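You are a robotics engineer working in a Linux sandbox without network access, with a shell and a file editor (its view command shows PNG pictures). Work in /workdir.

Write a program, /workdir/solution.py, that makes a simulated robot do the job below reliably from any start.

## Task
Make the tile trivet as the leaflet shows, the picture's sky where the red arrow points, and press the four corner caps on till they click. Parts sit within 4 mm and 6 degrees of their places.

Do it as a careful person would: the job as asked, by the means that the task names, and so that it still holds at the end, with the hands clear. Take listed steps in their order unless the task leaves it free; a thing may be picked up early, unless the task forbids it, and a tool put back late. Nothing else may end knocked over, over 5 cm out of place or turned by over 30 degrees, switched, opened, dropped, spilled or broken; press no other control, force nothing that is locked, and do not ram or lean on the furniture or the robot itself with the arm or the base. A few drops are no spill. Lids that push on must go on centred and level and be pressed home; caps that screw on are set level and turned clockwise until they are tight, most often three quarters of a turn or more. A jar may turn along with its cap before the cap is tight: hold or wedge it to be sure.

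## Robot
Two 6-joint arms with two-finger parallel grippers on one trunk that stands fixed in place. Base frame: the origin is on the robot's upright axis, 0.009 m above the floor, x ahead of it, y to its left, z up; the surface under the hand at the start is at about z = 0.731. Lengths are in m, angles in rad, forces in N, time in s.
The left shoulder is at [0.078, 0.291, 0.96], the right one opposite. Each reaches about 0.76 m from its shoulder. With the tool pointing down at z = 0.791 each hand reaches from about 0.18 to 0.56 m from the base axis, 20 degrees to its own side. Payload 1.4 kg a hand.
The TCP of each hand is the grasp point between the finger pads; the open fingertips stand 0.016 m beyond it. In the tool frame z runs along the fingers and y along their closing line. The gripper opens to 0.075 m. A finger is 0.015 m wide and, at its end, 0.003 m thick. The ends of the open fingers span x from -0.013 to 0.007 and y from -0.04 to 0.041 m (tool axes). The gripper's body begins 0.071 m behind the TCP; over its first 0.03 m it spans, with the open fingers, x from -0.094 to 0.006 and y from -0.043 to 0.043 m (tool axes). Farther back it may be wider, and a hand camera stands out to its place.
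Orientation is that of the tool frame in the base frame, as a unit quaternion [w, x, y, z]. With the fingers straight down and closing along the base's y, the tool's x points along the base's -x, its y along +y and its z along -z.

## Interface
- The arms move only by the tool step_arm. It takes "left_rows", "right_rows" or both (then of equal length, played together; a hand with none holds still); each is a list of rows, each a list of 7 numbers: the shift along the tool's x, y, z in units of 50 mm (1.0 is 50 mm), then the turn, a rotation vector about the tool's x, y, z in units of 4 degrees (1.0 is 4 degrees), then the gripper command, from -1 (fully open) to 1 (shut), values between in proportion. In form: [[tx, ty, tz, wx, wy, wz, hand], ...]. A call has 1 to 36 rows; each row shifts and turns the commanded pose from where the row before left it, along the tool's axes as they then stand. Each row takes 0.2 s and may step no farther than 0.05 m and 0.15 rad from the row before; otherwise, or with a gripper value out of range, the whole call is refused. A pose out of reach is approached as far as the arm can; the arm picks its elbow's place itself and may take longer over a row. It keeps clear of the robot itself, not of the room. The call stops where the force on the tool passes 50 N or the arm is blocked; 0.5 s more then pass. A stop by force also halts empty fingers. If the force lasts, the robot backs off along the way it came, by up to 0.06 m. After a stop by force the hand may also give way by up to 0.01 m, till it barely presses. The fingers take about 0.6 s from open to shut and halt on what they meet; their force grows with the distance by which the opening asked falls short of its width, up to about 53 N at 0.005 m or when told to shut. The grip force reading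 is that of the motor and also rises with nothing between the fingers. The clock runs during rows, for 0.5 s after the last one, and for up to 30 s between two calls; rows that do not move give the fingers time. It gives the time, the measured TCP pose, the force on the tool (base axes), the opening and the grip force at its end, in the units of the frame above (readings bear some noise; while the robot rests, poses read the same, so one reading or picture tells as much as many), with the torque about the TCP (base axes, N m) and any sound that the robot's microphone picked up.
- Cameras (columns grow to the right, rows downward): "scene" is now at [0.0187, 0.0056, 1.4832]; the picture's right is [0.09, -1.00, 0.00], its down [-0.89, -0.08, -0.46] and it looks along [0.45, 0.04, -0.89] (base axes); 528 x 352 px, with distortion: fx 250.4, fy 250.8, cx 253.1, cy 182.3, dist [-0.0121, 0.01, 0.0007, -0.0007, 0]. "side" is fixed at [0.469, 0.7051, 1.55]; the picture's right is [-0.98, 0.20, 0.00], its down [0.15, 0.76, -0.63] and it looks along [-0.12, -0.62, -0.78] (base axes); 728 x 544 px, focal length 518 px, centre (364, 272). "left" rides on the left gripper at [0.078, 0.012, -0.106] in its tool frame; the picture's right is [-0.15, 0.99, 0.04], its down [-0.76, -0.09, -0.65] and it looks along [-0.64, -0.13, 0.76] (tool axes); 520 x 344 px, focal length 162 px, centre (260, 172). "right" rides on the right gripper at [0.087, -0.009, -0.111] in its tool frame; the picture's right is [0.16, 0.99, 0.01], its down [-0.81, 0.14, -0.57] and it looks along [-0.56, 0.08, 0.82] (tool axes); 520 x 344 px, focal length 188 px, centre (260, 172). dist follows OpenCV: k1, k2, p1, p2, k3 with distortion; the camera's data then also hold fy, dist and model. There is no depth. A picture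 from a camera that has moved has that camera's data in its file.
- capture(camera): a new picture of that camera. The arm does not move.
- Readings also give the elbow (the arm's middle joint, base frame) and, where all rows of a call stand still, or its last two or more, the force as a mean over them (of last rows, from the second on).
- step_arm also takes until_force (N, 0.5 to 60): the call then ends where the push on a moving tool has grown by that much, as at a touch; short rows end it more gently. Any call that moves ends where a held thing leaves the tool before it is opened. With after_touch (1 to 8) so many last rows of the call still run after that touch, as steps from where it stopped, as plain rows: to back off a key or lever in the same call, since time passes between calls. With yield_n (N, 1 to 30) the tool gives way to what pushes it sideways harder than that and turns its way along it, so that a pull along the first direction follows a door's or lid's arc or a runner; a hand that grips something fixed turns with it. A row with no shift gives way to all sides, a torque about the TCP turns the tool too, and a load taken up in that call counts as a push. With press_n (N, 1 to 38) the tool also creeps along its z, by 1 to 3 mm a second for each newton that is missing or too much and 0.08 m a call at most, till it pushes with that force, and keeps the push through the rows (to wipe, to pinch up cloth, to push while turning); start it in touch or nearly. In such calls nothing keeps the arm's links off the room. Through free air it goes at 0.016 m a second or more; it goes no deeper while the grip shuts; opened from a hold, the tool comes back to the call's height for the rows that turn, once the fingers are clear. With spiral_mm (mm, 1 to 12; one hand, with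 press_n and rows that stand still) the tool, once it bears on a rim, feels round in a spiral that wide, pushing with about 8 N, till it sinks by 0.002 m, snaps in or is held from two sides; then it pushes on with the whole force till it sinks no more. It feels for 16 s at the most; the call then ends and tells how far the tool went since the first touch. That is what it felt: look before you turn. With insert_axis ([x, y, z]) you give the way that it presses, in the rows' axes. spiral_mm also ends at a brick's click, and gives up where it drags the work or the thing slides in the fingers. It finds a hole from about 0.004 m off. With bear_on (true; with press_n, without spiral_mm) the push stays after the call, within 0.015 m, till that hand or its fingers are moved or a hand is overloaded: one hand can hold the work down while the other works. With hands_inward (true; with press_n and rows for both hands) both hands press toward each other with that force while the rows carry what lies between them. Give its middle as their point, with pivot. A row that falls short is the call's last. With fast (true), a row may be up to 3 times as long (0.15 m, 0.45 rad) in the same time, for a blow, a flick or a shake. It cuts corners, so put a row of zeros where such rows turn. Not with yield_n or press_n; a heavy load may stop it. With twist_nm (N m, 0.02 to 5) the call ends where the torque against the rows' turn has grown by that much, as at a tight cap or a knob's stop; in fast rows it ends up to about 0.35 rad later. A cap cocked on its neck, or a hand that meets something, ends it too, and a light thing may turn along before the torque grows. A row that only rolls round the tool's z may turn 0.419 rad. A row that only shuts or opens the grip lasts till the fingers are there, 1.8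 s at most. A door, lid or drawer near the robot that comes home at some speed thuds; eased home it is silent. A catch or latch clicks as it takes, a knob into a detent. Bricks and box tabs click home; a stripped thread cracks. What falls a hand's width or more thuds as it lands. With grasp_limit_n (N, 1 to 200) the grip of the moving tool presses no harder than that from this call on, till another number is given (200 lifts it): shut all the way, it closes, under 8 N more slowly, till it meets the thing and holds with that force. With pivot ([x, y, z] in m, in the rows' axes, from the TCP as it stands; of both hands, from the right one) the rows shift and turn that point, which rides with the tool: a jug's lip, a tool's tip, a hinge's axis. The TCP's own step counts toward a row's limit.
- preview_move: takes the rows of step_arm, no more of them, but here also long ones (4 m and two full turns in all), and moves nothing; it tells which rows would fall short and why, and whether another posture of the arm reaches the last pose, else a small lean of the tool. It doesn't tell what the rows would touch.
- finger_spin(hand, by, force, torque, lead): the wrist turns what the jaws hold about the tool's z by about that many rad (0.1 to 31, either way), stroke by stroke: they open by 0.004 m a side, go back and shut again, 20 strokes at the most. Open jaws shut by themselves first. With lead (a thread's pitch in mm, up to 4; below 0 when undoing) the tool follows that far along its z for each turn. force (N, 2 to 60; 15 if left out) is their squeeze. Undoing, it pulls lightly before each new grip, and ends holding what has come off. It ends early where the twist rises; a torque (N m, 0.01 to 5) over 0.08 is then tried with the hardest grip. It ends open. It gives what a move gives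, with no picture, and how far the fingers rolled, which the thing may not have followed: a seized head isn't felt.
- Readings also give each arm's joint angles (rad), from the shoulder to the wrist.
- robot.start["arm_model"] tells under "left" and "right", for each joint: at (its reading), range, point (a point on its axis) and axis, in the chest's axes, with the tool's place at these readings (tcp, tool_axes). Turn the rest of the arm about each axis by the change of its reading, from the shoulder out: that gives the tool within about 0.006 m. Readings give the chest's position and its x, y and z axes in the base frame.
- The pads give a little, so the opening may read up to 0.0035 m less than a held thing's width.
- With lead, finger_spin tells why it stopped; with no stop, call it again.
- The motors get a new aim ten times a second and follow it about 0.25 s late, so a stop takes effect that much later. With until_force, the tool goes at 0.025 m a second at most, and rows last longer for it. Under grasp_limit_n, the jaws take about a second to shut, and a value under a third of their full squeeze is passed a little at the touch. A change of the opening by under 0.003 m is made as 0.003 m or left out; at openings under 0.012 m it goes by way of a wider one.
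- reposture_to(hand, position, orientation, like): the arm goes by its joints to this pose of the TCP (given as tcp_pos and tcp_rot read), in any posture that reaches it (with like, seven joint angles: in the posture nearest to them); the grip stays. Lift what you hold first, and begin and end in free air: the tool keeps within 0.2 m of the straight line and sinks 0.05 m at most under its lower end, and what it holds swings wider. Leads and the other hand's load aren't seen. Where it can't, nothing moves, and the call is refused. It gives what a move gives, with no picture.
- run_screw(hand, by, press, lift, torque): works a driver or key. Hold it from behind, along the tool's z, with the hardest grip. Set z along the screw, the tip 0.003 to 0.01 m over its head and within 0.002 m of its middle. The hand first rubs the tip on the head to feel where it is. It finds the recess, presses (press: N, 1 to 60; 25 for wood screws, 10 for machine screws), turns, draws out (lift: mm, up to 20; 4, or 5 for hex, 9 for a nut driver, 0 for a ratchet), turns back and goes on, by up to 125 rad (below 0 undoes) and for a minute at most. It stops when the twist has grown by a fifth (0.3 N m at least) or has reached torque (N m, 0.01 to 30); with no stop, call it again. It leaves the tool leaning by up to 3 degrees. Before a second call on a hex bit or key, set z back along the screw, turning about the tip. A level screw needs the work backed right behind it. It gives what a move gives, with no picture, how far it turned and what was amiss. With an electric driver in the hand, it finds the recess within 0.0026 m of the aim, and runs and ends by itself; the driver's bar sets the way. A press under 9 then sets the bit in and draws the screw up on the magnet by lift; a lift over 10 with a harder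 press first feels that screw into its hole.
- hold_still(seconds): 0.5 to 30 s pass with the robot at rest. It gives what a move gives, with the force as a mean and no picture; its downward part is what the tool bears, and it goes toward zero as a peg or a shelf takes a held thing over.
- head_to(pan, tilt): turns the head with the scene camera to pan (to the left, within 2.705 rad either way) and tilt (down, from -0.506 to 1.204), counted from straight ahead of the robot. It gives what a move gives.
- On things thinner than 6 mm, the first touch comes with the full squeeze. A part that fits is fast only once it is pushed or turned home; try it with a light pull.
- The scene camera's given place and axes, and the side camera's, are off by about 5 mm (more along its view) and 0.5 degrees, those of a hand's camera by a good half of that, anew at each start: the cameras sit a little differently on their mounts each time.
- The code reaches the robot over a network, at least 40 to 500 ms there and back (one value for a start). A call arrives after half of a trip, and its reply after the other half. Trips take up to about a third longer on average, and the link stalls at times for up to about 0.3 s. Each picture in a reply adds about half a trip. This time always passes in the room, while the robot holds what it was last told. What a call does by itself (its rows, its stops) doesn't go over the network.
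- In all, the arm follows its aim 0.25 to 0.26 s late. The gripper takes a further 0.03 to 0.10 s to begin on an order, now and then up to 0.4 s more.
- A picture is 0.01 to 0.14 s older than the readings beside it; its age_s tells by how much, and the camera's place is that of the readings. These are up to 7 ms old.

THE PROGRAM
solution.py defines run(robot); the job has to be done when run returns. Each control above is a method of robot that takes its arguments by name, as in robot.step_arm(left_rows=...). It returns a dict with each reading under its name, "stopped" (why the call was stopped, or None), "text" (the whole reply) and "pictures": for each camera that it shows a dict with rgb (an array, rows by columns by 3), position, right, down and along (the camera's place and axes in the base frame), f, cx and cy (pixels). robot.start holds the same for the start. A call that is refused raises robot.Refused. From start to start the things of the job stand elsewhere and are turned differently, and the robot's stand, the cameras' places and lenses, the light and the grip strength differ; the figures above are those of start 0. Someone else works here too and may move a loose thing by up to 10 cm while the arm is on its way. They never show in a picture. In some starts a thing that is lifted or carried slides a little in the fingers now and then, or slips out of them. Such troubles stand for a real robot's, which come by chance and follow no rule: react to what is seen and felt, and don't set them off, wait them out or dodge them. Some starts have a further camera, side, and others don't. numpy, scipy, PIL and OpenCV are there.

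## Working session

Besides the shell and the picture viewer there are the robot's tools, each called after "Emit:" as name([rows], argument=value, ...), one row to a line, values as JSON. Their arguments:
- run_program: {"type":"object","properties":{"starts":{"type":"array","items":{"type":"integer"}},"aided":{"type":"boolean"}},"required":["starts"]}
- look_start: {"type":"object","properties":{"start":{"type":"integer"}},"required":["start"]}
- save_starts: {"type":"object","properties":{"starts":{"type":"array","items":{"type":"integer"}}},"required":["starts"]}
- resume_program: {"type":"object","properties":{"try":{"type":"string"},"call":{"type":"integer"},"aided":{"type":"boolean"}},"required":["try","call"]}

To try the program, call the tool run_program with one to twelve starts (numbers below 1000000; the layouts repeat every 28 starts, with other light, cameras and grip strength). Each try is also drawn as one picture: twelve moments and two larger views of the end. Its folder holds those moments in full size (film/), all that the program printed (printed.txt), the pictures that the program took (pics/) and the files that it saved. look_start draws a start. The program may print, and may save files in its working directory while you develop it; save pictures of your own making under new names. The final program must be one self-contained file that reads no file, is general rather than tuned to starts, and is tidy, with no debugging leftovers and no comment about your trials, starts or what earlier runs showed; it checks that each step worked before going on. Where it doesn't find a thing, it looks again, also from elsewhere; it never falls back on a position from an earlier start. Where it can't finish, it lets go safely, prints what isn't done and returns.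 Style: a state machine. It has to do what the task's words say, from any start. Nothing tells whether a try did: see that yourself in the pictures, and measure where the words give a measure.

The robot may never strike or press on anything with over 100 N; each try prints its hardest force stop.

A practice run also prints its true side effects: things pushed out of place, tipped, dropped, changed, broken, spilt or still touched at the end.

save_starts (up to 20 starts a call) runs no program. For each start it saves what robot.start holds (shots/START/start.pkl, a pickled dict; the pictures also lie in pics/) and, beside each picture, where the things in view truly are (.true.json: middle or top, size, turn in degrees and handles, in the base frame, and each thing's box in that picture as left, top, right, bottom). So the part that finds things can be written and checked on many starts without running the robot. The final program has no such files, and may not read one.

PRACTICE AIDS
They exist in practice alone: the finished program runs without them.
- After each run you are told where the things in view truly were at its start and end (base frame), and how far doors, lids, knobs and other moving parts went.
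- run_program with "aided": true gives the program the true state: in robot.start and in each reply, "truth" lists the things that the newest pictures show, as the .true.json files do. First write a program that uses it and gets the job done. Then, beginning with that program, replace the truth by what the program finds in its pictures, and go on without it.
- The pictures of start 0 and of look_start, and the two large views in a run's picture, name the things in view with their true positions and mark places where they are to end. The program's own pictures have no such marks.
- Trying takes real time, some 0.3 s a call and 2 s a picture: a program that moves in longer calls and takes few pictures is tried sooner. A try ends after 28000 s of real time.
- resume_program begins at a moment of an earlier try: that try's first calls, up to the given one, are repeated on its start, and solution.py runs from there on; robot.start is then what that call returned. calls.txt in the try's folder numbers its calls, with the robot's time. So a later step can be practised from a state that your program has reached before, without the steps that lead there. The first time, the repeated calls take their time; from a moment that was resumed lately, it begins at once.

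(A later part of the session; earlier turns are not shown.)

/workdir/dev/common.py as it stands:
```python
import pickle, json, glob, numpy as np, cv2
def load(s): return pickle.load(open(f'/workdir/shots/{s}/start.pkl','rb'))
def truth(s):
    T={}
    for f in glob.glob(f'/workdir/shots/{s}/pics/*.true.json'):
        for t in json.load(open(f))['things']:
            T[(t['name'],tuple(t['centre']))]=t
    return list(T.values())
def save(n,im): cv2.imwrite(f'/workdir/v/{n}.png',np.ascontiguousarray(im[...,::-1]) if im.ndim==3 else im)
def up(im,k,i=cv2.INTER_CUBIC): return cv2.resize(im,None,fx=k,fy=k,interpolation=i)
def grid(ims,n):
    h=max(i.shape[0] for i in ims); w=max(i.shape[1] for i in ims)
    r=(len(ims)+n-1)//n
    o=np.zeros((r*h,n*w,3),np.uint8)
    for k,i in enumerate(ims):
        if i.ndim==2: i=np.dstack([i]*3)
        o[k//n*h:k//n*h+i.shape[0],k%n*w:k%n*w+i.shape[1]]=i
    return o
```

```bash
cd /workdir; ls . runs/003_start0 runs/003_start0/*/ | head -60; cut -c1-260 runs/003_start0/printed.txt | head -140; head -5 runs/003_start0/calls.txt
```

```text
.:
dev
pics
runs
shots
solution.py
start0
v

runs/003_start0:
calls.txt
film
film.png
pics
printed.txt
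solution.py
x.pkl

runs/003_start0/film/:
00_0s.png
01_6s.png
02_16s.png
03_22s.png
04_27s.png
05_33s.png
06_44s.png
07_49s.png
08_54s.png
09_60s.png
10_71s.png
11_75s.png

runs/003_start0/pics/:
000_left.json
000_left.png
000_right.json
000_right.png
000_scene.json
000_scene.png
000_side.json
000_side.png
092_left.json
092_left.png
/workdir/runs/003_start0 ['.link', 'solution.py', 'printed.txt', 'pics']
['Refused', 'start']
start 0.0 0.0 [0.2896, 0.1663, 0.9855] [-0.002, 0.0, 1.0, -0.001] [0.452, 0.124, 0.0, 1.672, 1.347, 1.567, 0.454] [0.7, 0.6, -0.1] 0.075 None ['scene', 'right', 'left', 'side']
zero 0.39 0.9 [0.2897, 0.1664, 0.9855] [-0.002, -0.001, 1.0, -0.001] [0.452, 0.124, 0.0, 1.672, 1.347, 1.567, 0.454] [-0.3, 0.1, 0.0] 0.075 None []
time_s: 0.9
left_tcp_pos: [0.2897, 0.1664, 0.9855]
left_tcp_rot: [-0.002, -0.001, 1.0, -0.001]
left_contact_force: [-0.3, 0.1, 0.0]
left_mean force: [-0.15, -0.28, -0.02]
left_wrist_torque: [0.04, 0.01, -0.02]
left_width: 0.075
left_grip_force: 0.0
left_joint angles: [0.452, 0.124, 0.0, 1.672, 1.347, 1.567, 0.454]
left_elbow: [0.1071, 0.2773, 1.222]
right_tcp_pos: [0.3159, -0.1058, 0.9476]
right_tcp_rot: [-0.001, -0.002, 1.0, 0.005]
right_contact_force: [-0.1, 0.5, -0.4]
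right_mean force: [0.18, 0.08, -0.15]
right_wrist_torque: [0.01, 0.03, 0.04]
right_width: 0.075
right_grip_force: 0.1
right_joint angles: [0.571, 0.328, 0.0, 1.571, 1.239, 1.562, 0.567]
right_elbow: [0.1481, -0.2429, 1.2101]
left joints allow a turn about the tool's z of: [2.618, -1.571]
chest position: [-0.0001, 0.0001, 0.9601]
chest axes: [[1.0, 0.0, 0.0], [0.0, 1.0, 0.0], [0.0, 0.0, 1.0]]
head pan, tilt: [0.087, 1.096]
dict_keys(['stopped', 'text', 'time_s', 'left_tcp_pos', 'left_tcp_rot', 'left_contact_force', 'left_mean force', 'left_wrist_torque', 'left_width', 'left_grip_force', 'left_joint angles', 'left_elbow', 'right_tcp_pos', 'right_tcp_rot', 'right_contact_force', '
zero 0.39 1.8 [0.2897, 0.1664, 0.9855] [-0.002, -0.001, 1.0, -0.001] [0.452, 0.124, 0.0, 1.672, 1.347, 1.567, 0.454] [-0.5, 0.0, 0.8] 0.075 None []
zero 0.42 2.6 [0.2897, 0.1664, 0.9855] [-0.002, -0.001, 1.0, -0.001] [0.452, 0.124, 0.0, 1.672, 1.347, 1.567, 0.454] [0.1, 0.2, -0.2] 0.075 None []
zero 0.41 3.5 [0.2897, 0.1664, 0.9855] [-0.002, -0.001, 1.0, -0.001] [0.452, 0.124, 0.0, 1.672, 1.347, 1.567, 0.454] [-0.5, 0.1, 0.1] 0.075 None []
down50 0.54 4.6 [0.2893, 0.1658, 0.9371] [0.001, 0.0, 1.0, -0.003] [0.454, 0.134, 0.0, 1.852, 1.152, 1.567, 0.456] [-0.8, 0.0, 0.9] 0.075 None []
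zero 0.4 5.5 [0.2892, 0.166, 0.9367] [0.0, -0.001, 1.0, -0.002] [0.454, 0.136, 0.0, 1.852, 1.152, 1.567, 0.456] [-0.1, -0.4, -0.5] 0.075 None []
zero 0.5 6.4 [0.2892, 0.166, 0.9367] [0.0, -0.001, 1.0, -0.002] [0.454, 0.136, 0.0, 1.852, 1.152, 1.567, 0.456] [-0.4, 0.0, 0.7] 0.075 None []
fwd100 0.65 8.0 [0.3894, 0.167, 0.9349] [0.0, -0.001, 1.0, -0.002] [0.34, 0.49, 0.0, 1.389, 1.26, 1.569, 0.344] [-3.2, -0.6, -0.6] 0.075 None []
zero 0.37 8.8 [0.3896, 0.1667, 0.9351] [0.001, -0.001, 1.0, -0.002] [0.342, 0.49, 0.0, 1.389, 1.258, 1.569, 0.344] [-0.6, -0.1, 0.1] 0.075 None []
zero 0.4 9.8 [0.3896, 0.1667, 0.9351] [0.001, -0.001, 1.0, -0.002] [0.342, 0.49, 0.0, 1.389, 1.258, 1.569, 0.344] [-1.2, 0.1, -0.2] 0.075 None []
y+1 0.39 10.6 [0.3891, 0.1669, 0.9352] [0.0, -0.001, 1.0, -0.001] [0.342, 0.49, 0.0, 1.389, 1.26, 1.569, 0.344] [-0.3, 0.3, -0.7] 0.075 None []
y+1 0.54 11.6 [0.39, 0.1669, 0.9359] [0.001, -0.001, 1.0, -0.002] [0.34, 0.49, 0.0, 1.386, 1.262, 1.569, 0.342] [0.0, -0.4, 0.2] 0.075 None []
y+1 0.37 12.5 [0.3897, 0.1683, 0.9359] [0.0, -0.001, 1.0, -0.001] [0.339, 0.49, 0.0, 1.386, 1.264, 1.569, 0.34] [-1.1, 0.0, 0.1] 0.075 None []
y+1 0.39 13.3 [0.3899, 0.1693, 0.9358] [0.0, -0.001, 1.0, -0.001] [0.335, 0.49, 0.0, 1.386, 1.264, 1.569, 0.337] [-0.5, -0.7, -0.8] 0.075 None []
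y+1 0.4 14.3 [0.3898, 0.1702, 0.9354] [-0.001, -0.001, 1.0, -0.001] [0.333, 0.49, 0.0, 1.389, 1.264, 1.569, 0.335] [1.1, 0.1, 0.3] 0.075 None []
y+1 0.39 15.2 [0.3903, 0.1711, 0.9354] [-0.001, -0.001, 1.0, -0.001] [0.33, 0.49, 0.0, 1.388, 1.264, 1.569, 0.332] [0.2, -0.9, -0.9] 0.075 None []
y+1 0.4 16.1 [0.3892, 0.1727, 0.9344] [-0.004, -0.001, 1.0, 0.0] [0.328, 0.49, 0.0, 1.393, 1.265, 1.569, 0.33] [-1.1, 0.0, -0.6] 0.075 None []
y+1 0.52 17.0 [0.3893, 0.1735, 0.9342] [-0.004, -0.001, 1.0, 0.0] [0.326, 0.49, 0.0, 1.395, 1.264, 1.569, 0.328] [0.5, 0.1, 0.5] 0.075 None []
y-1 0.38 17.9 [0.3892, 0.1732, 0.9341] [-0.004, -0.001, 1.0, 0.0] [0.326, 0.49, 0.0, 1.395, 1.264, 1.569, 0.328] [1.2, 0.3, 0.4] 0.075 None []
y-1 0.39 18.8 [0.3889, 0.1726, 0.9341] [-0.004, 0.0, 1.0, 0.0] [0.328, 0.49, 0.0, 1.395, 1.264, 1.569, 0.328] [-0.2, -0.3, -1.3] 0.075 None []
y-1 0.39 19.7 [0.3888, 0.1723, 0.9341] [-0.004, 0.001, 1.0, 0.0] [0.33, 0.49, 0.0, 1.395, 1.264, 1.569, 0.328] [0.0, -0.2, 0.0] 0.075 None []
y-1 0.39 20.6 [0.3885, 0.1716, 0.9342] [-0.004, 0.0, 1.0, 0.0] [0.332, 0.49, 0.0, 1.395, 1.264, 1.569, 0.33] [-1.3, 0.2, -1.0] 0.075 None []
y-1 0.39 21.5 [0.3883, 0.1711, 0.9341] [-0.004, 0.0, 1.0, 0.0] [0.333, 0.49, 0.0, 1.395, 1.264, 1.569, 0.332] [0.2, 0.1, -0.2] 0.075 None []
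y-1 0.53 22.5 [0.3882, 0.1703, 0.9342] [-0.004, 0.0, 1.0, 0.0] [0.335, 0.49, 0.0, 1.395, 1.264, 1.569, 0.335] [0.3, -0.3, -0.8] 0.075 None []
y-1 0.39 23.4 [0.3873, 0.1687, 0.934] [-0.004, 0.001, 1.0, 0.0] [0.339, 0.49, 0.0, 1.395, 1.265, 1.569, 0.339] [-2.6, 0.9, 0.0] 0.075 None []
y-1 0.39 24.3 [0.3876, 0.1678, 0.9344] [-0.004, 0.0, 1.0, 0.0] [0.34, 0.49, 0.0, 1.393, 1.264, 1.569, 0.34] [-1.3, 0.7, -0.7] 0.075 None []
y-1 0.43 25.3 [0.3886, 0.1679, 0.9349] [-0.003, -0.001, 1.0, 0.0] [0.34, 0.492, 0.0, 1.388, 1.265, 1.569, 0.342] [-3.5, 0.8, -1.2] 0.075 None []
y-1 0.4 26.2 [0.389, 0.1659, 0.9354] [-0.001, 0.0, 1.0, -0.001] [0.344, 0.494, 0.0, 1.384, 1.265, 1.569, 0.344] [-1.6, -0.4, 0.3] 0.075 None []
y-1 0.4 27.1 [0.3893, 0.1641, 0.9362] [0.0, 0.0, 1.0, -0.002] [0.347, 0.494, 0.0, 1.381, 1.265, 1.569, 0.347] [-0.3, -0.5, 0.5] 0.075 None []
y-1 0.53 28.1 [0.3899, 0.1635, 0.936] [0.0, 0.0, 1.0, -0.002] [0.349, 0.497, 0.0, 1.377, 1.267, 1.569, 0.349] [-0.1, 0.6, 0.3] 0.075 None []
x-1 0.4 29.0 [0.3897, 0.1628, 0.936] [0.001, 0.0, 1.0, -0.002] [0.351, 0.496, 0.0, 1.377, 1.265, 1.569, 0.351] [1.7, -0.5, 0.1] 0.075 None []
x-1 0.4 29.9 [0.3875, 0.1628, 0.9346] [-0.003, 0.0, 1.0, 0.0] [0.353, 0.496, 0.0, 1.384, 1.265, 1.569, 0.353] [0.4, 0.3, 0.1] 0.075 None []
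x-1 0.39 30.8 [0.3864, 0.1627, 0.9341] [-0.004, 0.0, 1.0, 0.0] [0.354, 0.494, 0.0, 1.389, 1.265, 1.569, 0.354] [1.0, -0.7, 0.5] 0.075 None []
x-1 0.39 31.7 [0.3847, 0.1633, 0.9337] [-0.005, 0.0, 1.0, 0.0] [0.354, 0.489, 0.0, 1.4, 1.262, 1.569, 0.354] [1.1, 0.1, 0.4] 0.075 None []
x-1 0.39 32.6 [0.3841, 0.1634, 0.9341] [-0.005, 0.0, 1.0, 0.001] [0.354, 0.487, 0.0, 1.401, 1.264, 1.569, 0.354] [0.6, -0.4, 0.4] 0.075 None []
x-1 0.51 33.5 [0.3836, 0.1635, 0.9341] [-0.004, 0.0, 1.0, 0.0] [0.354, 0.483, 0.0, 1.407, 1.26, 1.569, 0.354] [3.7, -0.8, 0.7] 0.075 None []
x-1 0.38 34.5 [0.3829, 0.1642, 0.9341] [-0.005, 0.0, 1.0, 0.001] [0.354, 0.482, 0.0, 1.41, 1.26, 1.569, 0.354] [1.3, 0.0, 0.7] 0.075 None []
x-1 0.39 35.4 [0.3812, 0.1636, 0.9331] [-0.005, 0.0, 1.0, 0.001] [0.358, 0.476, 0.0, 1.419, 1.257, 1.567, 0.356] [2.5, -0.7, 0.5] 0.075 None []
x-1 0.38 36.3 [0.3809, 0.1637, 0.9334] [-0.005, 0.0, 1.0, 0.001] [0.358, 0.475, 0.0, 1.421, 1.257, 1.567, 0.356] [1.4, 0.8, -0.2] 0.075 None []
x-1 0.38 37.2 [0.3793, 0.1634, 0.9342] [-0.005, 0.0, 1.0, 0.001] [0.358, 0.468, 0.0, 1.428, 1.255, 1.567, 0.358] [-0.1, -0.7, -0.5] 0.075 None []
x-1 0.37 38.1 [0.3786, 0.1638, 0.9339] [-0.005, 0.0, 1.0, 0.001] [0.358, 0.466, 0.0, 1.433, 1.253, 1.567, 0.358] [0.8, -0.3, -0.6] 0.075 None []
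x-1 0.51 39.0 [0.3782, 0.1628, 0.9343] [-0.005, 0.001, 1.0, 0.0] [0.361, 0.464, 0.0, 1.433, 1.253, 1.567, 0.36] [1.2, -0.9, 0.4] 0.075 None []
x+1 0.38 39.9 [0.3782, 0.1629, 0.9343] [-0.005, 0.0, 1.0, 0.001] [0.361, 0.464, 0.0, 1.433, 1.253, 1.567, 0.36] [0.1, -0.2, 0.4] 0.075 None []
x+1 0.4 40.8 [0.3785, 0.1631, 0.9343] [-0.005, 0.0, 1.0, 0.001] [0.36, 0.466, 0.0, 1.433, 1.253, 1.567, 0.36] [0.1, 0.4, 1.0] 0.075 None []
x+1 0.39 41.7 [0.3791, 0.163, 0.9346] [-0.004, 0.0, 1.0, 0.0] [0.36, 0.466, 0.0, 1.431, 1.253, 1.567, 0.36] [-0.6, 0.0, 0.0] 0.075 None []
x+1 0.38 42.6 [0.3804, 0.1629, 0.9358] [-0.002, -0.001, 1.0, -0.001] [0.36, 0.466, 0.0, 1.424, 1.255, 1.567, 0.36] [-1.8, 1.5, -0.8] 0.075 None []
x+1 0.4 43.5 [0.3823, 0.1622, 0.9363] [0.0, -0.001, 1.0, -0.001] [0.36, 0.469, 0.0, 1.415, 1.257, 1.567, 0.36] [-0.2, 0.4, -0.9] 0.075 None []
x+1 0.55 44.4 [0.3828, 0.1624, 0.9363] [-0.001, -0.001, 1.0, -0.001] [0.358, 0.473, 0.0, 1.412, 1.257, 1.569, 0.36] [-1.2, 0.6, -0.6] 0.075 None []
x+1 0.41 45.3 [0.3841, 0.1621, 0.9357] [-0.001, -0.001, 1.0, -0.001] [0.358, 0.478, 0.0, 1.405, 1.258, 1.569, 0.36] [-0.3, -0.6, 0.1] 0.075 None []
x+1 0.39 46.2 [0.3853, 0.1618, 0.936] [-0.001, -0.001, 1.0, -0.001] [0.356, 0.483, 0.0, 1.396, 1.262, 1.569, 0.36] [-1.6, 0.3, -0.9] 0.075 None []
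x+1 0.38 47.1 [0.3855, 0.1618, 0.9361] [0.0, -0.001, 1.0, -0.001] [0.356, 0.483, 0.0, 1.396, 1.262, 1.569, 0.36] [-0.6, 0.0, -0.9] 0.075 None []
x+1 0.42 48.0 [0.3855, 0.162, 0.9357] [-0.001, -0.001, 1.0, -0.001] [0.356, 0.485, 0.0, 1.396, 1.262, 1.569, 0.358] [-0.8, 0.6, 0.5] 0.075 None []
x+1 0.39 48.9 [0.3872, 0.1621, 0.9349] [-0.001, -0.001, 1.0, -0.001] [0.354, 0.49, 0.0, 1.389, 1.262, 1.569, 0.356] [-0.3, 0.0, -1.2] 0.075 None []
x+1 0.52 49.8 [0.3887, 0.1616, 0.9358] [0.0, -0.001, 1.0, -0.001] [0.354, 0.496, 0.0, 1.379, 1.265, 1.569, 0.356] [-1.5, 0.0, -0.6] 0.075 None []
z+1 0.42 50.7 [0.3888, 0.1616, 0.9359] [0.0, -0.001, 1.0, -0.001] [0.354, 0.496, 0.0, 1.381, 1.265, 1.569, 0.356] [-1.5, 1.1, -0.3] 0.075 None []
z+1 0.4 51.6 [0.3891, 0.1613, 0.9381] [0.0, -0.001, 1.0, -0.002] [0.354, 0.496, 0.0, 1.368, 1.276, 1.569, 0.356] [-2.2, 0.8, -0.8] 0.075 None []
z+1 0.42 52.5 [0.3888, 0.1618, 0.9384] [0.0, -0.001, 1.0, -0.001] [0.354, 0.496, 0.0, 1.37, 1.276, 1.569, 0.354] [0.0, -0.2, -0.2] 0.075 None []
z+1 0.4 53.4 [0.3882, 0.162, 0.9385] [-0.002, -0.001, 1.0, -0.001] [0.354, 0.496, 0.0, 1.368, 1.279, 1.569, 0.356] [-2.0, 0.4, -0.7] 0.075 None []
z+1 0.43 54.3 [0.3887, 0.1607, 0.9397] [0.0, 0.001, 1.0, -0.002] [0.356, 0.496, 0.0, 1.363, 1.281, 1.569, 0.354] [1.6, 0.2, 0.2] 0.075 None []
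z+1 0.56 55.2 [0.3881, 0.1621, 0.9405] [-0.002, -0.001, 1.0, -0.001] [0.354, 0.497, 0.0, 1.36, 1.288, 1.569, 0.354] [-2.7, 1.4, -0.2] 0.075 None []
z+1 0.45 56.2 [0.3878, 0.1617, 0.9411] [-0.003, 0.0, 1.0, -0.001] [0.354, 0.496, 0.0, 1.358, 1.292, 1.569, 0.354] [-1.7, 0.1, -0.8] 0.075 None []
z+1 0.41 57.1 [0.3886, 0.162, 0.9419] [-0.001, -0.001, 1.0, -0.001] [0.353, 0.496, 0.0, 1.354, 1.292, 1.569, 0.354] [-1.2, 0.9, -0.8] 0.075 None []
z+1 0.38 58.0 [0.3884, 0.1627, 0.9421] [-0.003, -0.001, 1.0, -0.001] [0.353, 0.496, 0.0, 1.354, 1.295, 1.569, 0.354] [-2.5, 0.5, -1.2] 0.075 None []
z+1 0.42 58.9 [0.3893, 0.1621, 0.9447] [0.0, -0.001, 1.0, -0.001] [0.353, 0.496, 0.0, 1.344, 1.3, 1.569, 0.354] [-0.9, -0.1, -0.1] 0.075 None []
z+1 0.44 59.8 [0.3887, 0.1625, 0.9448] [-0.001, -0.001, 1.0, -0.001] [0.353, 0.496, 0.0, 1.344, 1.304, 1.569, 0.354] [-0.5, -0.6, 0.1] 0.075 None []
z+1 0.53 60.7 [0.3885, 0.1625, 0.9456] [-0.001, 0.0, 1.0, -0.001] [0.353, 0.496, 0.0, 1.34, 1.309, 1.569, 0.354] [-0.6, 0.9, -1.0] 0.075 None []
z-1 0.41 61.6 [0.3889, 0.1629, 0.9455] [-0.001, -0.001, 1.0, -0.001] [0.351, 0.496, 0.0, 1.34, 1.307, 1.569, 0.353] [-0.6, -0.2, -0.4] 0.075 None []
z-1 0.4 62.5 [0.3888, 0.1629, 0.9455] [-0.001, -0.001, 1.0, -0.001] [0.353, 0.496, 0.0, 1.34, 1.307, 1.569, 0.353] [-1.3, 1.2, -0.3] 0.075 None []
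z-1 0.43 63.5 [0.3889, 0.1626, 0.9455] [-0.001, 0.0, 1.0, -0.001] [0.353, 0.496, 0.0, 1.34, 1.307, 1.569, 0.353] [1.3, -0.1, 0.8] 0.075 None []
z-1 0.41 64.4 [0.3892, 0.1622, 0.9452] [-0.001, 0.0, 1.0, -0.001] [0.353, 0.496, 0.0, 1.342, 1.304, 1.569, 0.353] [-0.4, -0.9, 0.4] 0.075 None []
z-1 0.42 65.3 [0.3891, 0.1622, 0.9447] [-0.001, 0.0, 1.0, -0.001] [0.353, 0.496, 0.0, 1.344, 1.302, 1.569, 0.353] [0.6, 0.6, 0.4] 0.075 None []
z-1 0.51 66.2 [0.3892, 0.1628, 0.9434] [0.0, -0.001, 1.0, -0.001] [0.351, 0.496, 0.0, 1.349, 1.297, 1.569, 0.353] [1.5, -0.4, 1.5] 0.075 None []
z-1 0.39 67.1 [0.3889, 0.1621, 0.9424] [-0.001, 0.0, 1.0, -0.001] [0.353, 0.496, 0.0, 1.353, 1.293, 1.569, 0.353] [0.5, 0.1, 0.3] 0.075 None []
z-1 0.38 68.0 [0.389, 0.1619, 0.9417] [-0.001, 0.0, 1.0, -0.001] [0.353, 0.496, 0.0, 1.356, 1.29, 1.569, 0.353] [0.0, -0.6, 0.0] 0.075 None []
z-1 0.39 68.9 [0.3895, 0.1622, 0.9406] [0.0, 0.0, 1.0, -0.001] [0.353, 0.497, 0.0, 1.358, 1.286, 1.569, 0.353] [0.3, -0.4, -0.4] 0.075 None []
z-1 0.37 69.8 [0.3887, 0.1614, 0.9387] [-0.001, 0.001, 1.0, -0.001] [0.354, 0.497, 0.0, 1.363, 1.281, 1.569, 0.354] [-2.0, -0.2, -0.4] 0.075 None []
z-1 0.4 70.8 [0.3891, 0.1621, 0.9378] [-0.001, 0.0, 1.0, -0.001] [0.353, 0.497, 0.0, 1.368, 1.276, 1.569, 0.353] [0.2, 0.2, -0.1] 0.075 None []
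z-1 0.5 71.7 [0.3891, 0.1622, 0.9374] [-0.001, 0.0, 1.0, -0.001] [0.353, 0.497, 0.0, 1.372, 1.272, 1.569, 0.353] [1.2, -1.1, 0.6] 0.075 None []
0.32697558403015137 dict_keys(['stopped', 'text', 'taken', 'truth', 'pictures']) taken {'position': array([0.3103, 0.1752, 1.0417]), 'right': array([ 0.1497,  0.9878, -0.0447]), 'down': array([ 0.7577, -0.0856,  0.647 ]), 'along': array([ 0.6352, -0.1307, -0.7
[{'name': 'trivet board', 'centre': [0.423, 0.098, 0.748], 'size': [0.225, 0.18, 0.033], 'yaw': -85.0, 'tilt': 0, 'foot_top_z': [0.731, 0.764]}, {'name': 'short rail', 'centre': [0.273, 0.358, 0.737], 'size': [0.173, 0.019, 0.013], 'yaw': -58.0, 'tilt': 0, 'fo
0.1622943878173828 {'stopped': None, 'text': 'left hand would fall short: row 1 (row 1: joint 4 at its end (1 is at the shoulder); short by 0.22 m and 0.0 rad; no clear posture reaches the last pose from here)', 'left hand would fall short': 'row 1 (row 1: joi
0.6687772274017334 time_s: 73.8
left_tcp_pos: [0.389, 0.1621, 0.9373]
left_tcp_rot: [-0.001, 0.0, 1.0, -0.001]
left_contact_force: [-0.1, 0.2, 0.0]
left_mean force: [0.19, -0.1, 0.24]
left_wrist_torque: [-0.01, -0.01, 0.01]
left_width: 0.075
left_grip_force: 0.2
left_joint angles: [0.353, 0.497, 0.0, 1.372, 1.274, 1.569, 0.353]
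left_elbow: [0.1971, 0.249, 1.192]
right_tcp_pos: [0.3159, -0.1058, 0.9476]
right_tcp_rot: [-0.001, -0.002, 1.0, 0.005]
right_contact_force: [-0.8, -0.4, -0.2]
right_mean force: [-0.11, -0.06, 0.03]
right_wrist_torque: [0.05, 0.02, -0.05]
right_width: 0.075
right_grip_force: 0.1
right_joint angles: [0.571, 0.328, 0.0, 1.571, 1.239, 1.562, 0.567]
right_elbow: [0.1479, -0.243, 1.21]
chest position: [-0.0001, 0.0001, 0.9601]
chest axes: [[1.0, 0.0, 0.0], [0.0, 1.0, 0.0], [0.0, 0.0, 1.0]]
head pan, tilt: [0.087, 1.096]
0.5173830986022949 time_s: 75.1
left_tcp_pos: [0.389, 0.1621, 0.9373]
left_tcp_rot: [-0.001, 0.0, 1.0, -0.001]
left_contact_force: [0.2, -0.1, 0.6]
left_wrist_torque: [-0.02, 0.06, 0.0]
left_width: 0.075
left_grip_force: 0.1
left_joint angles: [0.353, 0.497, 0.0, 1.372, 1.274, 1.569, 0.353]
left_elbow: [0.1971, 0.249, 1.192]
right_tcp_pos: [0.3159, -0.1058, 0.9476]
1 0.9 s step_arm
2 1.8 s step_arm
3 2.6 s step_arm
4 3.5 s step_arm
5 4.6 s step_arm
```

```bash
cd /workdir/dev; grep -n "would fall" ../runs/003_start0/printed.txt | cut -c1-700; python3 -c "
from common import *
for s in (0,28):
    print(sorted((t['name'],t['centre'][:2],t['yaw']) for t in truth(s)))
L=np.array([.06,.3]);R=np.array([.06,-.3])
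ims=[]
for s in range(28):
    T=truth(s); d=load(s)
    b=[t for t in T if 'board' in t['name']][0]
    a=np.radians(b['yaw']); Rm=np.array([[np.cos(a),-np.sin(a)],[np.sin(a),np.cos(a)]])
    k=b['size'][0]/.243
    pegs=[np.array(b['centre'][:2])+Rm@np.array([sx*.1075*k,sy*.0835*k]) for sx in(-1,1) for sy in(-1,1)]
    f=lambda p:(round(np.linalg.norm(p-L),2),round(np.linalg.norm(p-R),2))
    print(s,'pegs',' '.join('%.2f/%.2f'%f(p) for p in pegs),'tiles',' '.join('%.2f'%x for x in sorted(min(f(np.array(t['centre'][:2]))) for t in T if 'tile' in t['name'])),'rails',' '.join('%.2f'%min(f(np.array(t['centre'][:2]))) for t in T if 'rail' in t['name']), [t['tilt'] for t in T if t['tilt']])
    im=np.full((400,560,3),255,np.uint8)
    P=lambda p:(int(280-p[1]*450),int(400-p[0]*450))
    for c in (L,R):
        cv2.circle(im,P(c),5,(0,0,0),-1); cv2.circle(im,P(c),int(.49*450),(150,150,150),1)
    for t in T:
        a=np.radians(t['yaw']); Rm=np.array([[np.cos(a),-np.sin(a)],[np.sin(a),np.cos(a)]])
        pts=[P(np.array(t['centre'][:2])+Rm@(np.array(t['size'][:2])/2*q)) for q in([1,1],[1,-1],[-1,-1],[-1,1])]
        cv2.polylines(im,[np.array(pts)],True,(200,0,0) if 'board' in t['name'] else (0,0,200),1)
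        if 'board' in t['name']: cv2.arrowedLine(im,P(t['centre']),P(np.array(t['centre'][:2])+Rm@[0,.06]),(255,0,0),2)
    for h in('left','right'): cv2.circle(im,P(d[h+'_tcp_pos']),4,(0,150,0),-1)
    cv2.putText(im,str(s),(5,20),0,.7,(0,0,0),2); cv2.rectangle(im,(0,0),(559,399),(0,0,0),1)
    ims.append(im)
save('a',cv2.resize(grid(ims,5),None,fx=.72,fy=.72,interpolation=cv2.INTER_AREA))
"
```

```text
108:0.1622943878173828 {'stopped': None, 'text': 'left hand would fall short: row 1 (row 1: joint 4 at its end (1 is at the shoulder); short by 0.22 m and 0.0 rad; no clear posture reaches the last pose from here)', 'left hand would fall short': 'row 1 (row 1: joint 4 at its end (1 is at the shoulder); short by 0.22 m and 0.0 rad; no clear posture reaches the last pose from here)', 'truth': [{'name': 'trivet board', 'centre': [0.423, 0.098, 0.748], 'size': [0.225, 0.18, 0.033], 'yaw': -85.0, 'tilt': 0, 'foot_top_z': [0.731, 0.764]}, {'name': 'short rail', 'centre': [0.273, 0.358, 0.737], 'size': [0.173, 0.019, 0.013], 'yaw': -58.0, 'tilt': 0, 'foot_top_z': [0.731, 0.744]}, {'name': 'long rai
[('balloon tile', [0.331, -0.251], -4.0), ('basket tile', [0.233, 0.252], -57.0), ('birds tile', [0.44, 0.265], 141.0), ('boat tile', [0.605, -0.133], 106.0), ('cloud tile', [0.481, -0.082], -70.0), ('fir tile', [0.375, 0.299], 11.0), ('house tile', [0.542, -0.28], 170.0), ('long rail', [0.242, 0.01], -75.0), ('long rail', [0.276, 0.066], -75.0), ('peak tile', [0.487, -0.222], -78.0), ('ridge tile', [0.558, 0.35], 174.0), ('short rail', [0.273, 0.358], -58.0), ('short rail', [0.389, -0.183], -66.0), ('sun tile', [0.574, -0.411], 89.0), ('swan tile', [0.495, 0.388], -90.0), ('trivet board', [0.423, 0.098], -85.0)]
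[('balloon tile', [0.331, -0.251], -4.0), ('basket tile', [0.233, 0.252], -57.0), ('birds tile', [0.44, 0.265], 141.0), ('boat tile', [0.605, -0.133], 106.0), ('cloud tile', [0.481, -0.082], -70.0), ('fir tile', [0.375, 0.299], 11.0), ('house tile', [0.542, -0.28], 170.0), ('long rail', [0.242, 0.01], -75.0), ('long rail', [0.276, 0.066], -75.0), ('peak tile', [0.487, -0.222], -78.0), ('ridge tile', [0.558, 0.35], 174.0), ('short rail', [0.273, 0.358], -58.0), ('short rail', [0.389, -0.183], -66.0), ('sun tile', [0.574, -0.411], 89.0), ('swan tile', [0.495, 0.388], -90.0), ('trivet board', [0.423, 0.098], -85.0)]
0 pegs 0.30/0.56 0.44/0.66 0.43/0.41 0.54/0.54 tiles 0.18 0.28 0.32 0.38 0.43 0.44 0.47 0.48 0.50 0.53 0.57 rails 0.22 0.34 0.35 0.32 []
1 pegs 0.35/0.58 0.50/0.71 0.51/0.46 0.62/0.62 tiles 0.31 0.35 0.44 0.45 0.51 0.53 0.55 0.55 0.60 0.62 0.62 rails 0.21 0.35 0.28 0.36 []
2 pegs 0.43/0.53 0.57/0.68 0.59/0.44 0.70/0.60 tiles 0.40 0.42 0.45 0.46 0.46 0.49 0.53 0.54 0.55 0.58 0.61 rails 0.28 0.31 0.29 0.40 []
3 pegs 0.40/0.51 0.47/0.67 0.60/0.52 0.65/0.68 tiles 0.23 0.26 0.28 0.32 0.36 0.43 0.49 0.58 0.60 0.68 0.72 rails 0.33 0.24 0.56 0.37 []
4 pegs 0.42/0.48 0.57/0.61 0.58/0.34 0.70/0.51 tiles 0.35 0.39 0.40 0.42 0.45 0.47 0.51 0.53 0.54 0.57 0.60 rails 0.33 0.24 0.31 0.34 []
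5 pegs 0.71/0.56 0.61/0.38 0.55/0.63 0.42/0.47 tiles 0.19 0.35 0.38 0.43 0.45 0.46 0.48 0.52 0.53 0.58 0.58 rails 0.34 0.24 0.52 0.29 []
6 pegs 0.40/0.51 0.55/0.65 0.57/0.40 0.68/0.57 tiles 0.37 0.41 0.44 0.44 0.45 0.50 0.52 0.58 0.60 0.60 0.62 rails 0.30 0.39 0.41 0.38 []
7 pegs 0.40/0.51 0.56/0.60 0.51/0.34 0.64/0.47 tiles 0.27 0.29 0.34 0.39 0.40 0.40 0.44 0.48 0.51 0.54 0.60 rails 0.38 0.29 0.28 0.37 []
8 pegs 0.42/0.44 0.54/0.57 0.59/0.34 0.68/0.50 tiles 0.24 0.35 0.40 0.42 0.44 0.47 0.47 0.49 0.53 0.55 0.56 rails 0.29 0.32 0.30 0.36 []
9 pegs 0.45/0.47 0.58/0.61 0.62/0.38 0.72/0.55 tiles 0.42 0.44 0.44 0.44 0.46 0.50 0.52 0.56 0.59 0.59 0.63 rails 0.33 0.36 0.38 0.34 []
10 pegs 0.40/0.44 0.52/0.58 0.58/0.35 0.66/0.51 tiles 0.25 0.25 0.36 0.37 0.38 0.39 0.46 0.49 0.52 0.54 0.57 rails 0.29 0.34 0.34 0.33 []
11 pegs 0.45/0.52 0.61/0.63 0.56/0.35 0.70/0.50 tiles 0.20 0.29 0.32 0.45 0.45 0.51 0.56 0.58 0.63 0.63 0.69 rails 0.46 0.32 0.40 0.29 []
12 pegs 0.65/0.64 0.71/0.55 0.45/0.50 0.53/0.37 tiles 0.23 0.37 0.38 0.43 0.45 0.47 0.50 0.52 0.53 0.61 0.62 rails 0.35 0.32 0.33 0.39 []
13 pegs 0.54/0.46 0.69/0.59 0.67/0.36 0.79/0.51 tiles 0.36 0.40 0.40 0.51 0.52 0.53 0.57 0.61 0.64 0.73 0.74 rails 0.42 0.34 0.27 0.35 []
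14 pegs 0.44/0.53 0.56/0.67 0.60/0.46 0.69/0.61 tiles 0.23 0.33 0.40 0.44 0.46 0.48 0.51 0.51 0.57 0.60 0.70 rails 0.34 0.36 0.42 0.41 []
15 pegs 0.40/0.44 0.56/0.54 0.54/0.26 0.67/0.41 tiles 0.12 0.25 0.33 0.37 0.39 0.41 0.43 0.43 0.50 0.51 0.58 rails 0.29 0.26 0.35 0.49 []
16 pegs 0.48/0.36 0.61/0.49 0.64/0.25 0.75/0.41 tiles 0.30 0.33 0.37 0.40 0.46 0.46 0.48 0.50 0.51 0.56 0.57 rails 0.24 0.27 0.21 0.38 []
17 pegs 0.37/0.56 0.51/0.68 0.50/0.44 0.61/0.58 tiles 0.20 0.36 0.42 0.43 0.44 0.45 0.52 0.54 0.55 0.58 0.60 rails 0.26 0.30 0.29 0.38 []
18 pegs 0.38/0.57 0.55/0.71 0.52/0.43 0.66/0.59 tiles 0.33 0.39 0.44 0.47 0.47 0.52 0.52 0.56 0.57 0.59 0.63 rails 0.32 0.34 0.39 0.36 []
19 pegs 0.45/0.43 0.57/0.58 0.64/0.36 0.72/0.53 tiles 0.31 0.32 0.34 0.39 0.45 0.45 0.50 0.52 0.54 0.55 0.60 rails 0.26 0.33 0.42 0.34 []
20 pegs 0.39/0.64 0.55/0.74 0.48/0.48 0.61/0.62 tiles 0.22 0.30 0.40 0.42 0.44 0.47 0.52 0.54 0.57 0.58 0.65 rails 0.32 0.35 0.27 0.38 []
21 pegs 0.34/0.58 0.51/0.69 0.46/0.41 0.60/0.55 tiles 0.25 0.38 0.40 0.40 0.42 0.46 0.46 0.49 0.51 0.55 0.59 rails 0.33 0.29 0.30 0.37 []
22 pegs 0.33/0.60 0.48/0.72 0.45/0.46 0.57/0.60 tiles 0.23 0.26 0.31 0.33 0.35 0.38 0.38 0.46 0.49 0.52 0.58 rails 0.56 0.31 0.25 0.35 []
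23 pegs 0.44/0.63 0.60/0.75 0.54/0.49 0.68/0.64 tiles 0.29 0.35 0.43 0.43 0.47 0.52 0.52 0.53 0.53 0.62 0.63 rails 0.40 0.38 0.39 0.37 []
24 pegs 0.38/0.56 0.53/0.66 0.50/0.42 0.62/0.55 tiles 0.21 0.37 0.39 0.44 0.45 0.48 0.48 0.49 0.56 0.59 0.59 rails 0.29 0.34 0.32 0.37 []
25 pegs 0.59/0.53 0.48/0.38 0.47/0.64 0.32/0.52 tiles 0.19 0.29 0.32 0.35 0.40 0.41 0.51 0.52 0.55 0.58 0.58 rails 0.38 0.28 0.26 0.34 []
26 pegs 0.41/0.42 0.50/0.56 0.60/0.36 0.67/0.52 tiles 0.28 0.29 0.33 0.41 0.43 0.44 0.44 0.50 0.52 0.57 0.59 rails 0.26 0.30 0.36 0.34 []
27 pegs 0.44/0.51 0.57/0.66 0.61/0.43 0.71/0.60 tiles 0.26 0.28 0.36 0.41 0.47 0.49 0.51 0.51 0.52 0.60 0.65 rails 0.32 0.34 0.45 0.38 []
```

View /workdir/v/a.png

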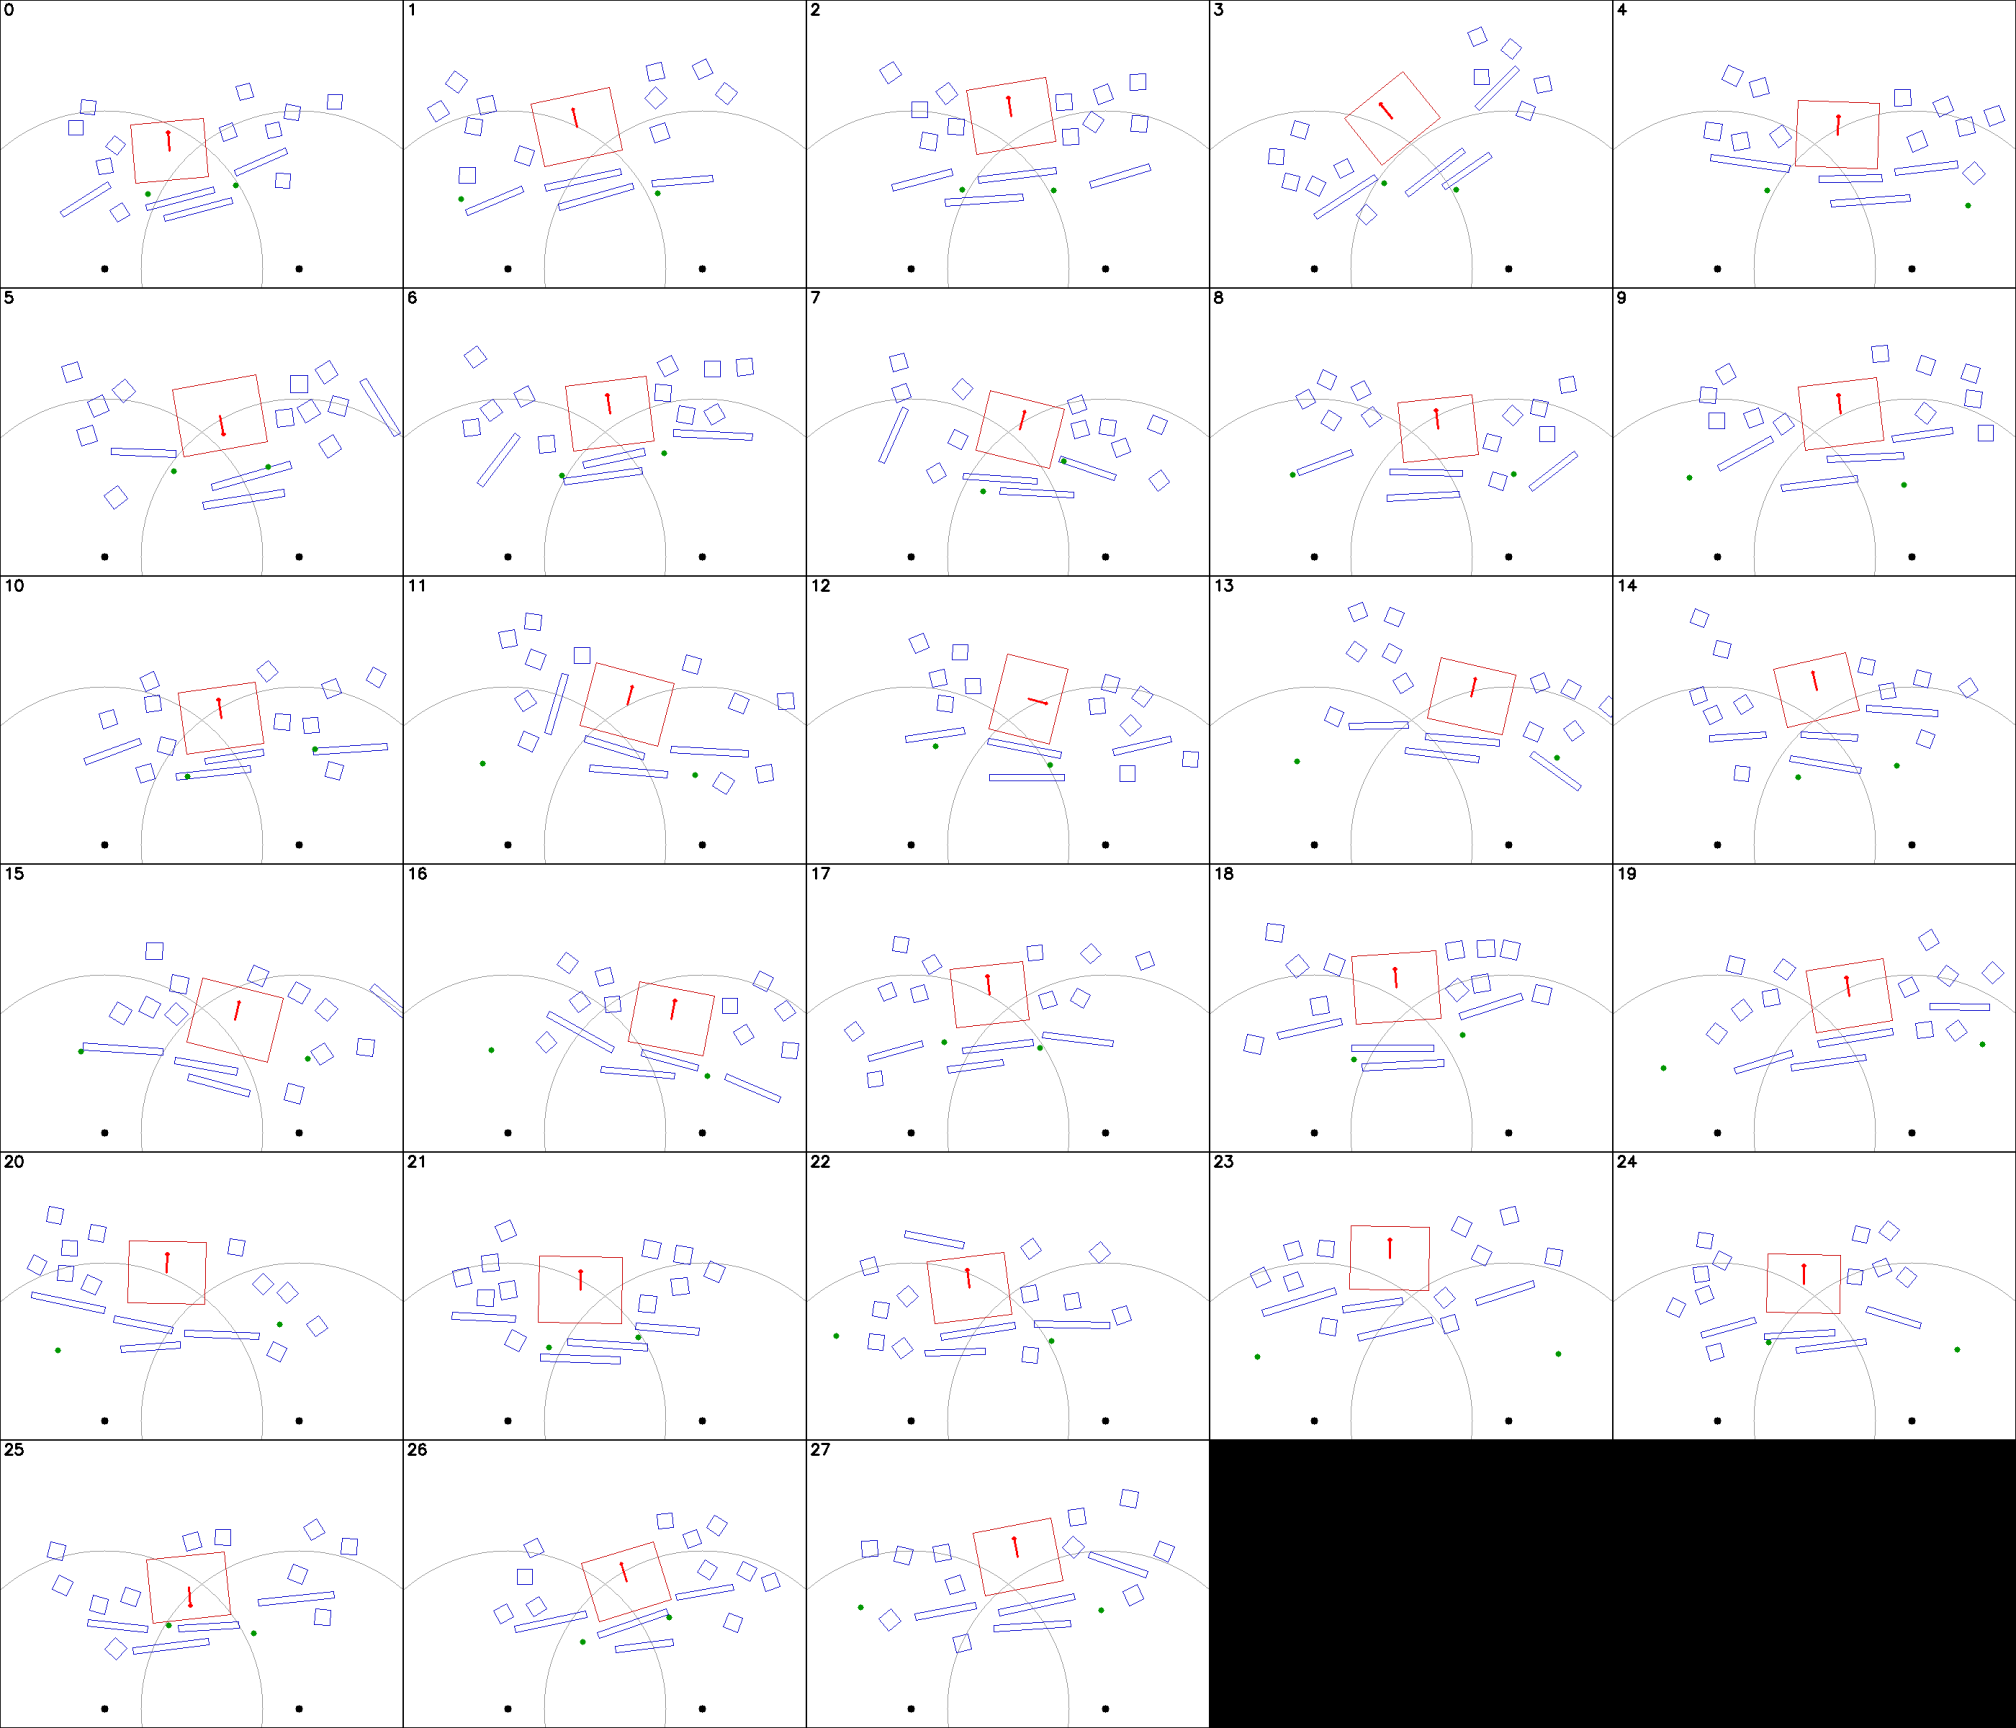

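```bash
cd /workdir/dev; python3 -c "
from common import *
np.set_printoptions(precision=4,suppress=True)
for s in (0,1,9,13):
  d=load(s)
  for h in ('left','right'):
    m=d['arm_model'][h]; P=np.array(m['point']);A=np.array(m['axis']);q=np.array(m['at'])
    R=np.array(m['tool_axes']); t=np.array(m['tcp'])
    rad=np.cross(A[1],[0,0,1])
    a=P[3]-P[1]; b=P[4]-P[3]
    W=P[6]+A[6]*np.dot(P[5]-P[6],A[6])
    c=W-P[4]
    ang=lambda v:np.arctan2(v@rad,v[2])
    print(h,np.array([np.arctan2(rad[1],rad[0])/q[0],(P[1]-P[0])@rad,np.linalg.norm(a),np.linalg.norm(b),np.linalg.norm(c),ang(a)-q[1],ang(b)-q[1]-q[3],ang(c)%(2*np.pi)-q[1]-q[3]-q[4]]),R@(W-t),R.T@(W-t),(W-P[0])@A[1], t+d['chest position']-d[h+'_tcp_pos'],d['chest position'])
from scipy.spatial.transform import Rotation as Ro
C=[]
for s in range(40):
  d=load(s)
  for h in ('left','right'):
    R=Ro.from_quat(d[h+'_tcp_rot'],scalar_first=True).as_matrix(); p=d['pictures'][h]
    C.append(np.r_[R.T@(p['position']-d[h+'_tcp_pos']),R.T@p['along'],R.T@p['right'],d[h+'_tcp_pos'],R[:,0],R[:,2]])
C=np.array(C)
for k in (0,1):
  print(C[k::2].min(0));print(C[k::2].max(0))
"
```

```text
left [-0.9999  0.02    0.264   0.2522  0.074  -0.0003 -0.2402 -0.0003] [-0.044  -0.     -0.1664] [-0.0453 -0.     -0.166 ] -2.6414632618704263e-05 [-0.0003  0.0001  0.0001] [-0.0001, 0.0001, 0.9601]
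right [ 1.0001  0.02    0.264   0.2523  0.0741  0.0001 -0.2403 -0.0002] [-0.044   0.     -0.1663] [-0.0445  0.     -0.1662] 3.456046602438379e-05 [0.     0.     0.0001] [-0.0001, 0.0001, 0.9601]
left [-0.9999  0.02    0.264   0.2522  0.0741 -0.0001 -0.2403 -0.0007] [-0.044  -0.     -0.1663] [-0.0476 -0.     -0.1653] 4.494263425221886e-05 [ 0.     -0.0001  0.0001] [-0.0, -0.0, 0.9601]
right [ 0.9998  0.02    0.264   0.2522  0.0739 -0.0002 -0.2401 -0.0003] [-0.044   0.     -0.1663] [-0.0438  0.     -0.1664] -2.9221431239034537e-05 [0.0001 0.     0.0001] [-0.0, -0.0, 0.9601]
left [-0.9998  0.02    0.264   0.2522  0.0739 -0.0001 -0.2404 -0.0013] [-0.0441  0.0001 -0.1663] [-0.0467  0.0001 -0.1656] 3.9490204666807634e-05 [0.0002 0.     0.0001] [-0.0001, 0.0001, 0.9599]
right [ 0.9994  0.02    0.264   0.2522  0.074   0.0002 -0.2401 -0.0006] [-0.044  -0.     -0.1663] [-0.044  -0.     -0.1663] -3.0100132549632954e-07 [0.0001 0.0001 0.0001] [-0.0001, 0.0001, 0.9599]
left [-1.      0.02    0.264   0.2522  0.074   0.0001 -0.2402  0.0001] [-0.044   0.     -0.1664] [-0.0453  0.     -0.166 ] -1.3596787519756962e-06 [-0.0003 -0.0001 -0.0001] [-0.0002, -0.0001, 0.96]
right [ 1.0002  0.02    0.264   0.2522  0.074   0.0001 -0.2403 -0.0008] [-0.044  -0.0001 -0.1663] [-0.044  -0.0001 -0.1663] -2.994167628400331e-05 [-0.0001 -0.0001  0.0001] [-0.0002, -0.0001, 0.96]
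[ 0.0765  0.0027 -0.1102 -0.6776 -0.1288  0.734  -0.1969  0.9801 -0.0987
  0.2569  0.044   0.946  -1.     -0.006  -0.02   -0.022  -0.01   -1.    ]
[ 0.0897  0.0147 -0.1046 -0.5363  0.01    0.839   0.0246  0.9998  0.0969
  0.3715  0.5296  1.0268 -0.9998  0.004   0.022   0.02    0.018  -0.9997]
[ 0.0781 -0.0141 -0.1109 -0.6779 -0.0128  0.7352 -0.0026  0.9821 -0.0968
  0.2344 -0.5508  0.9471 -1.     -0.008  -0.006  -0.02   -0.018  -1.    ]
[ 0.0891 -0.0021 -0.1047 -0.5381  0.1202  0.839   0.1754  1.      0.1042
  0.3799 -0.0502  1.0261 -0.9998  0.004   0.02    0.006   0.008  -0.9998]
```

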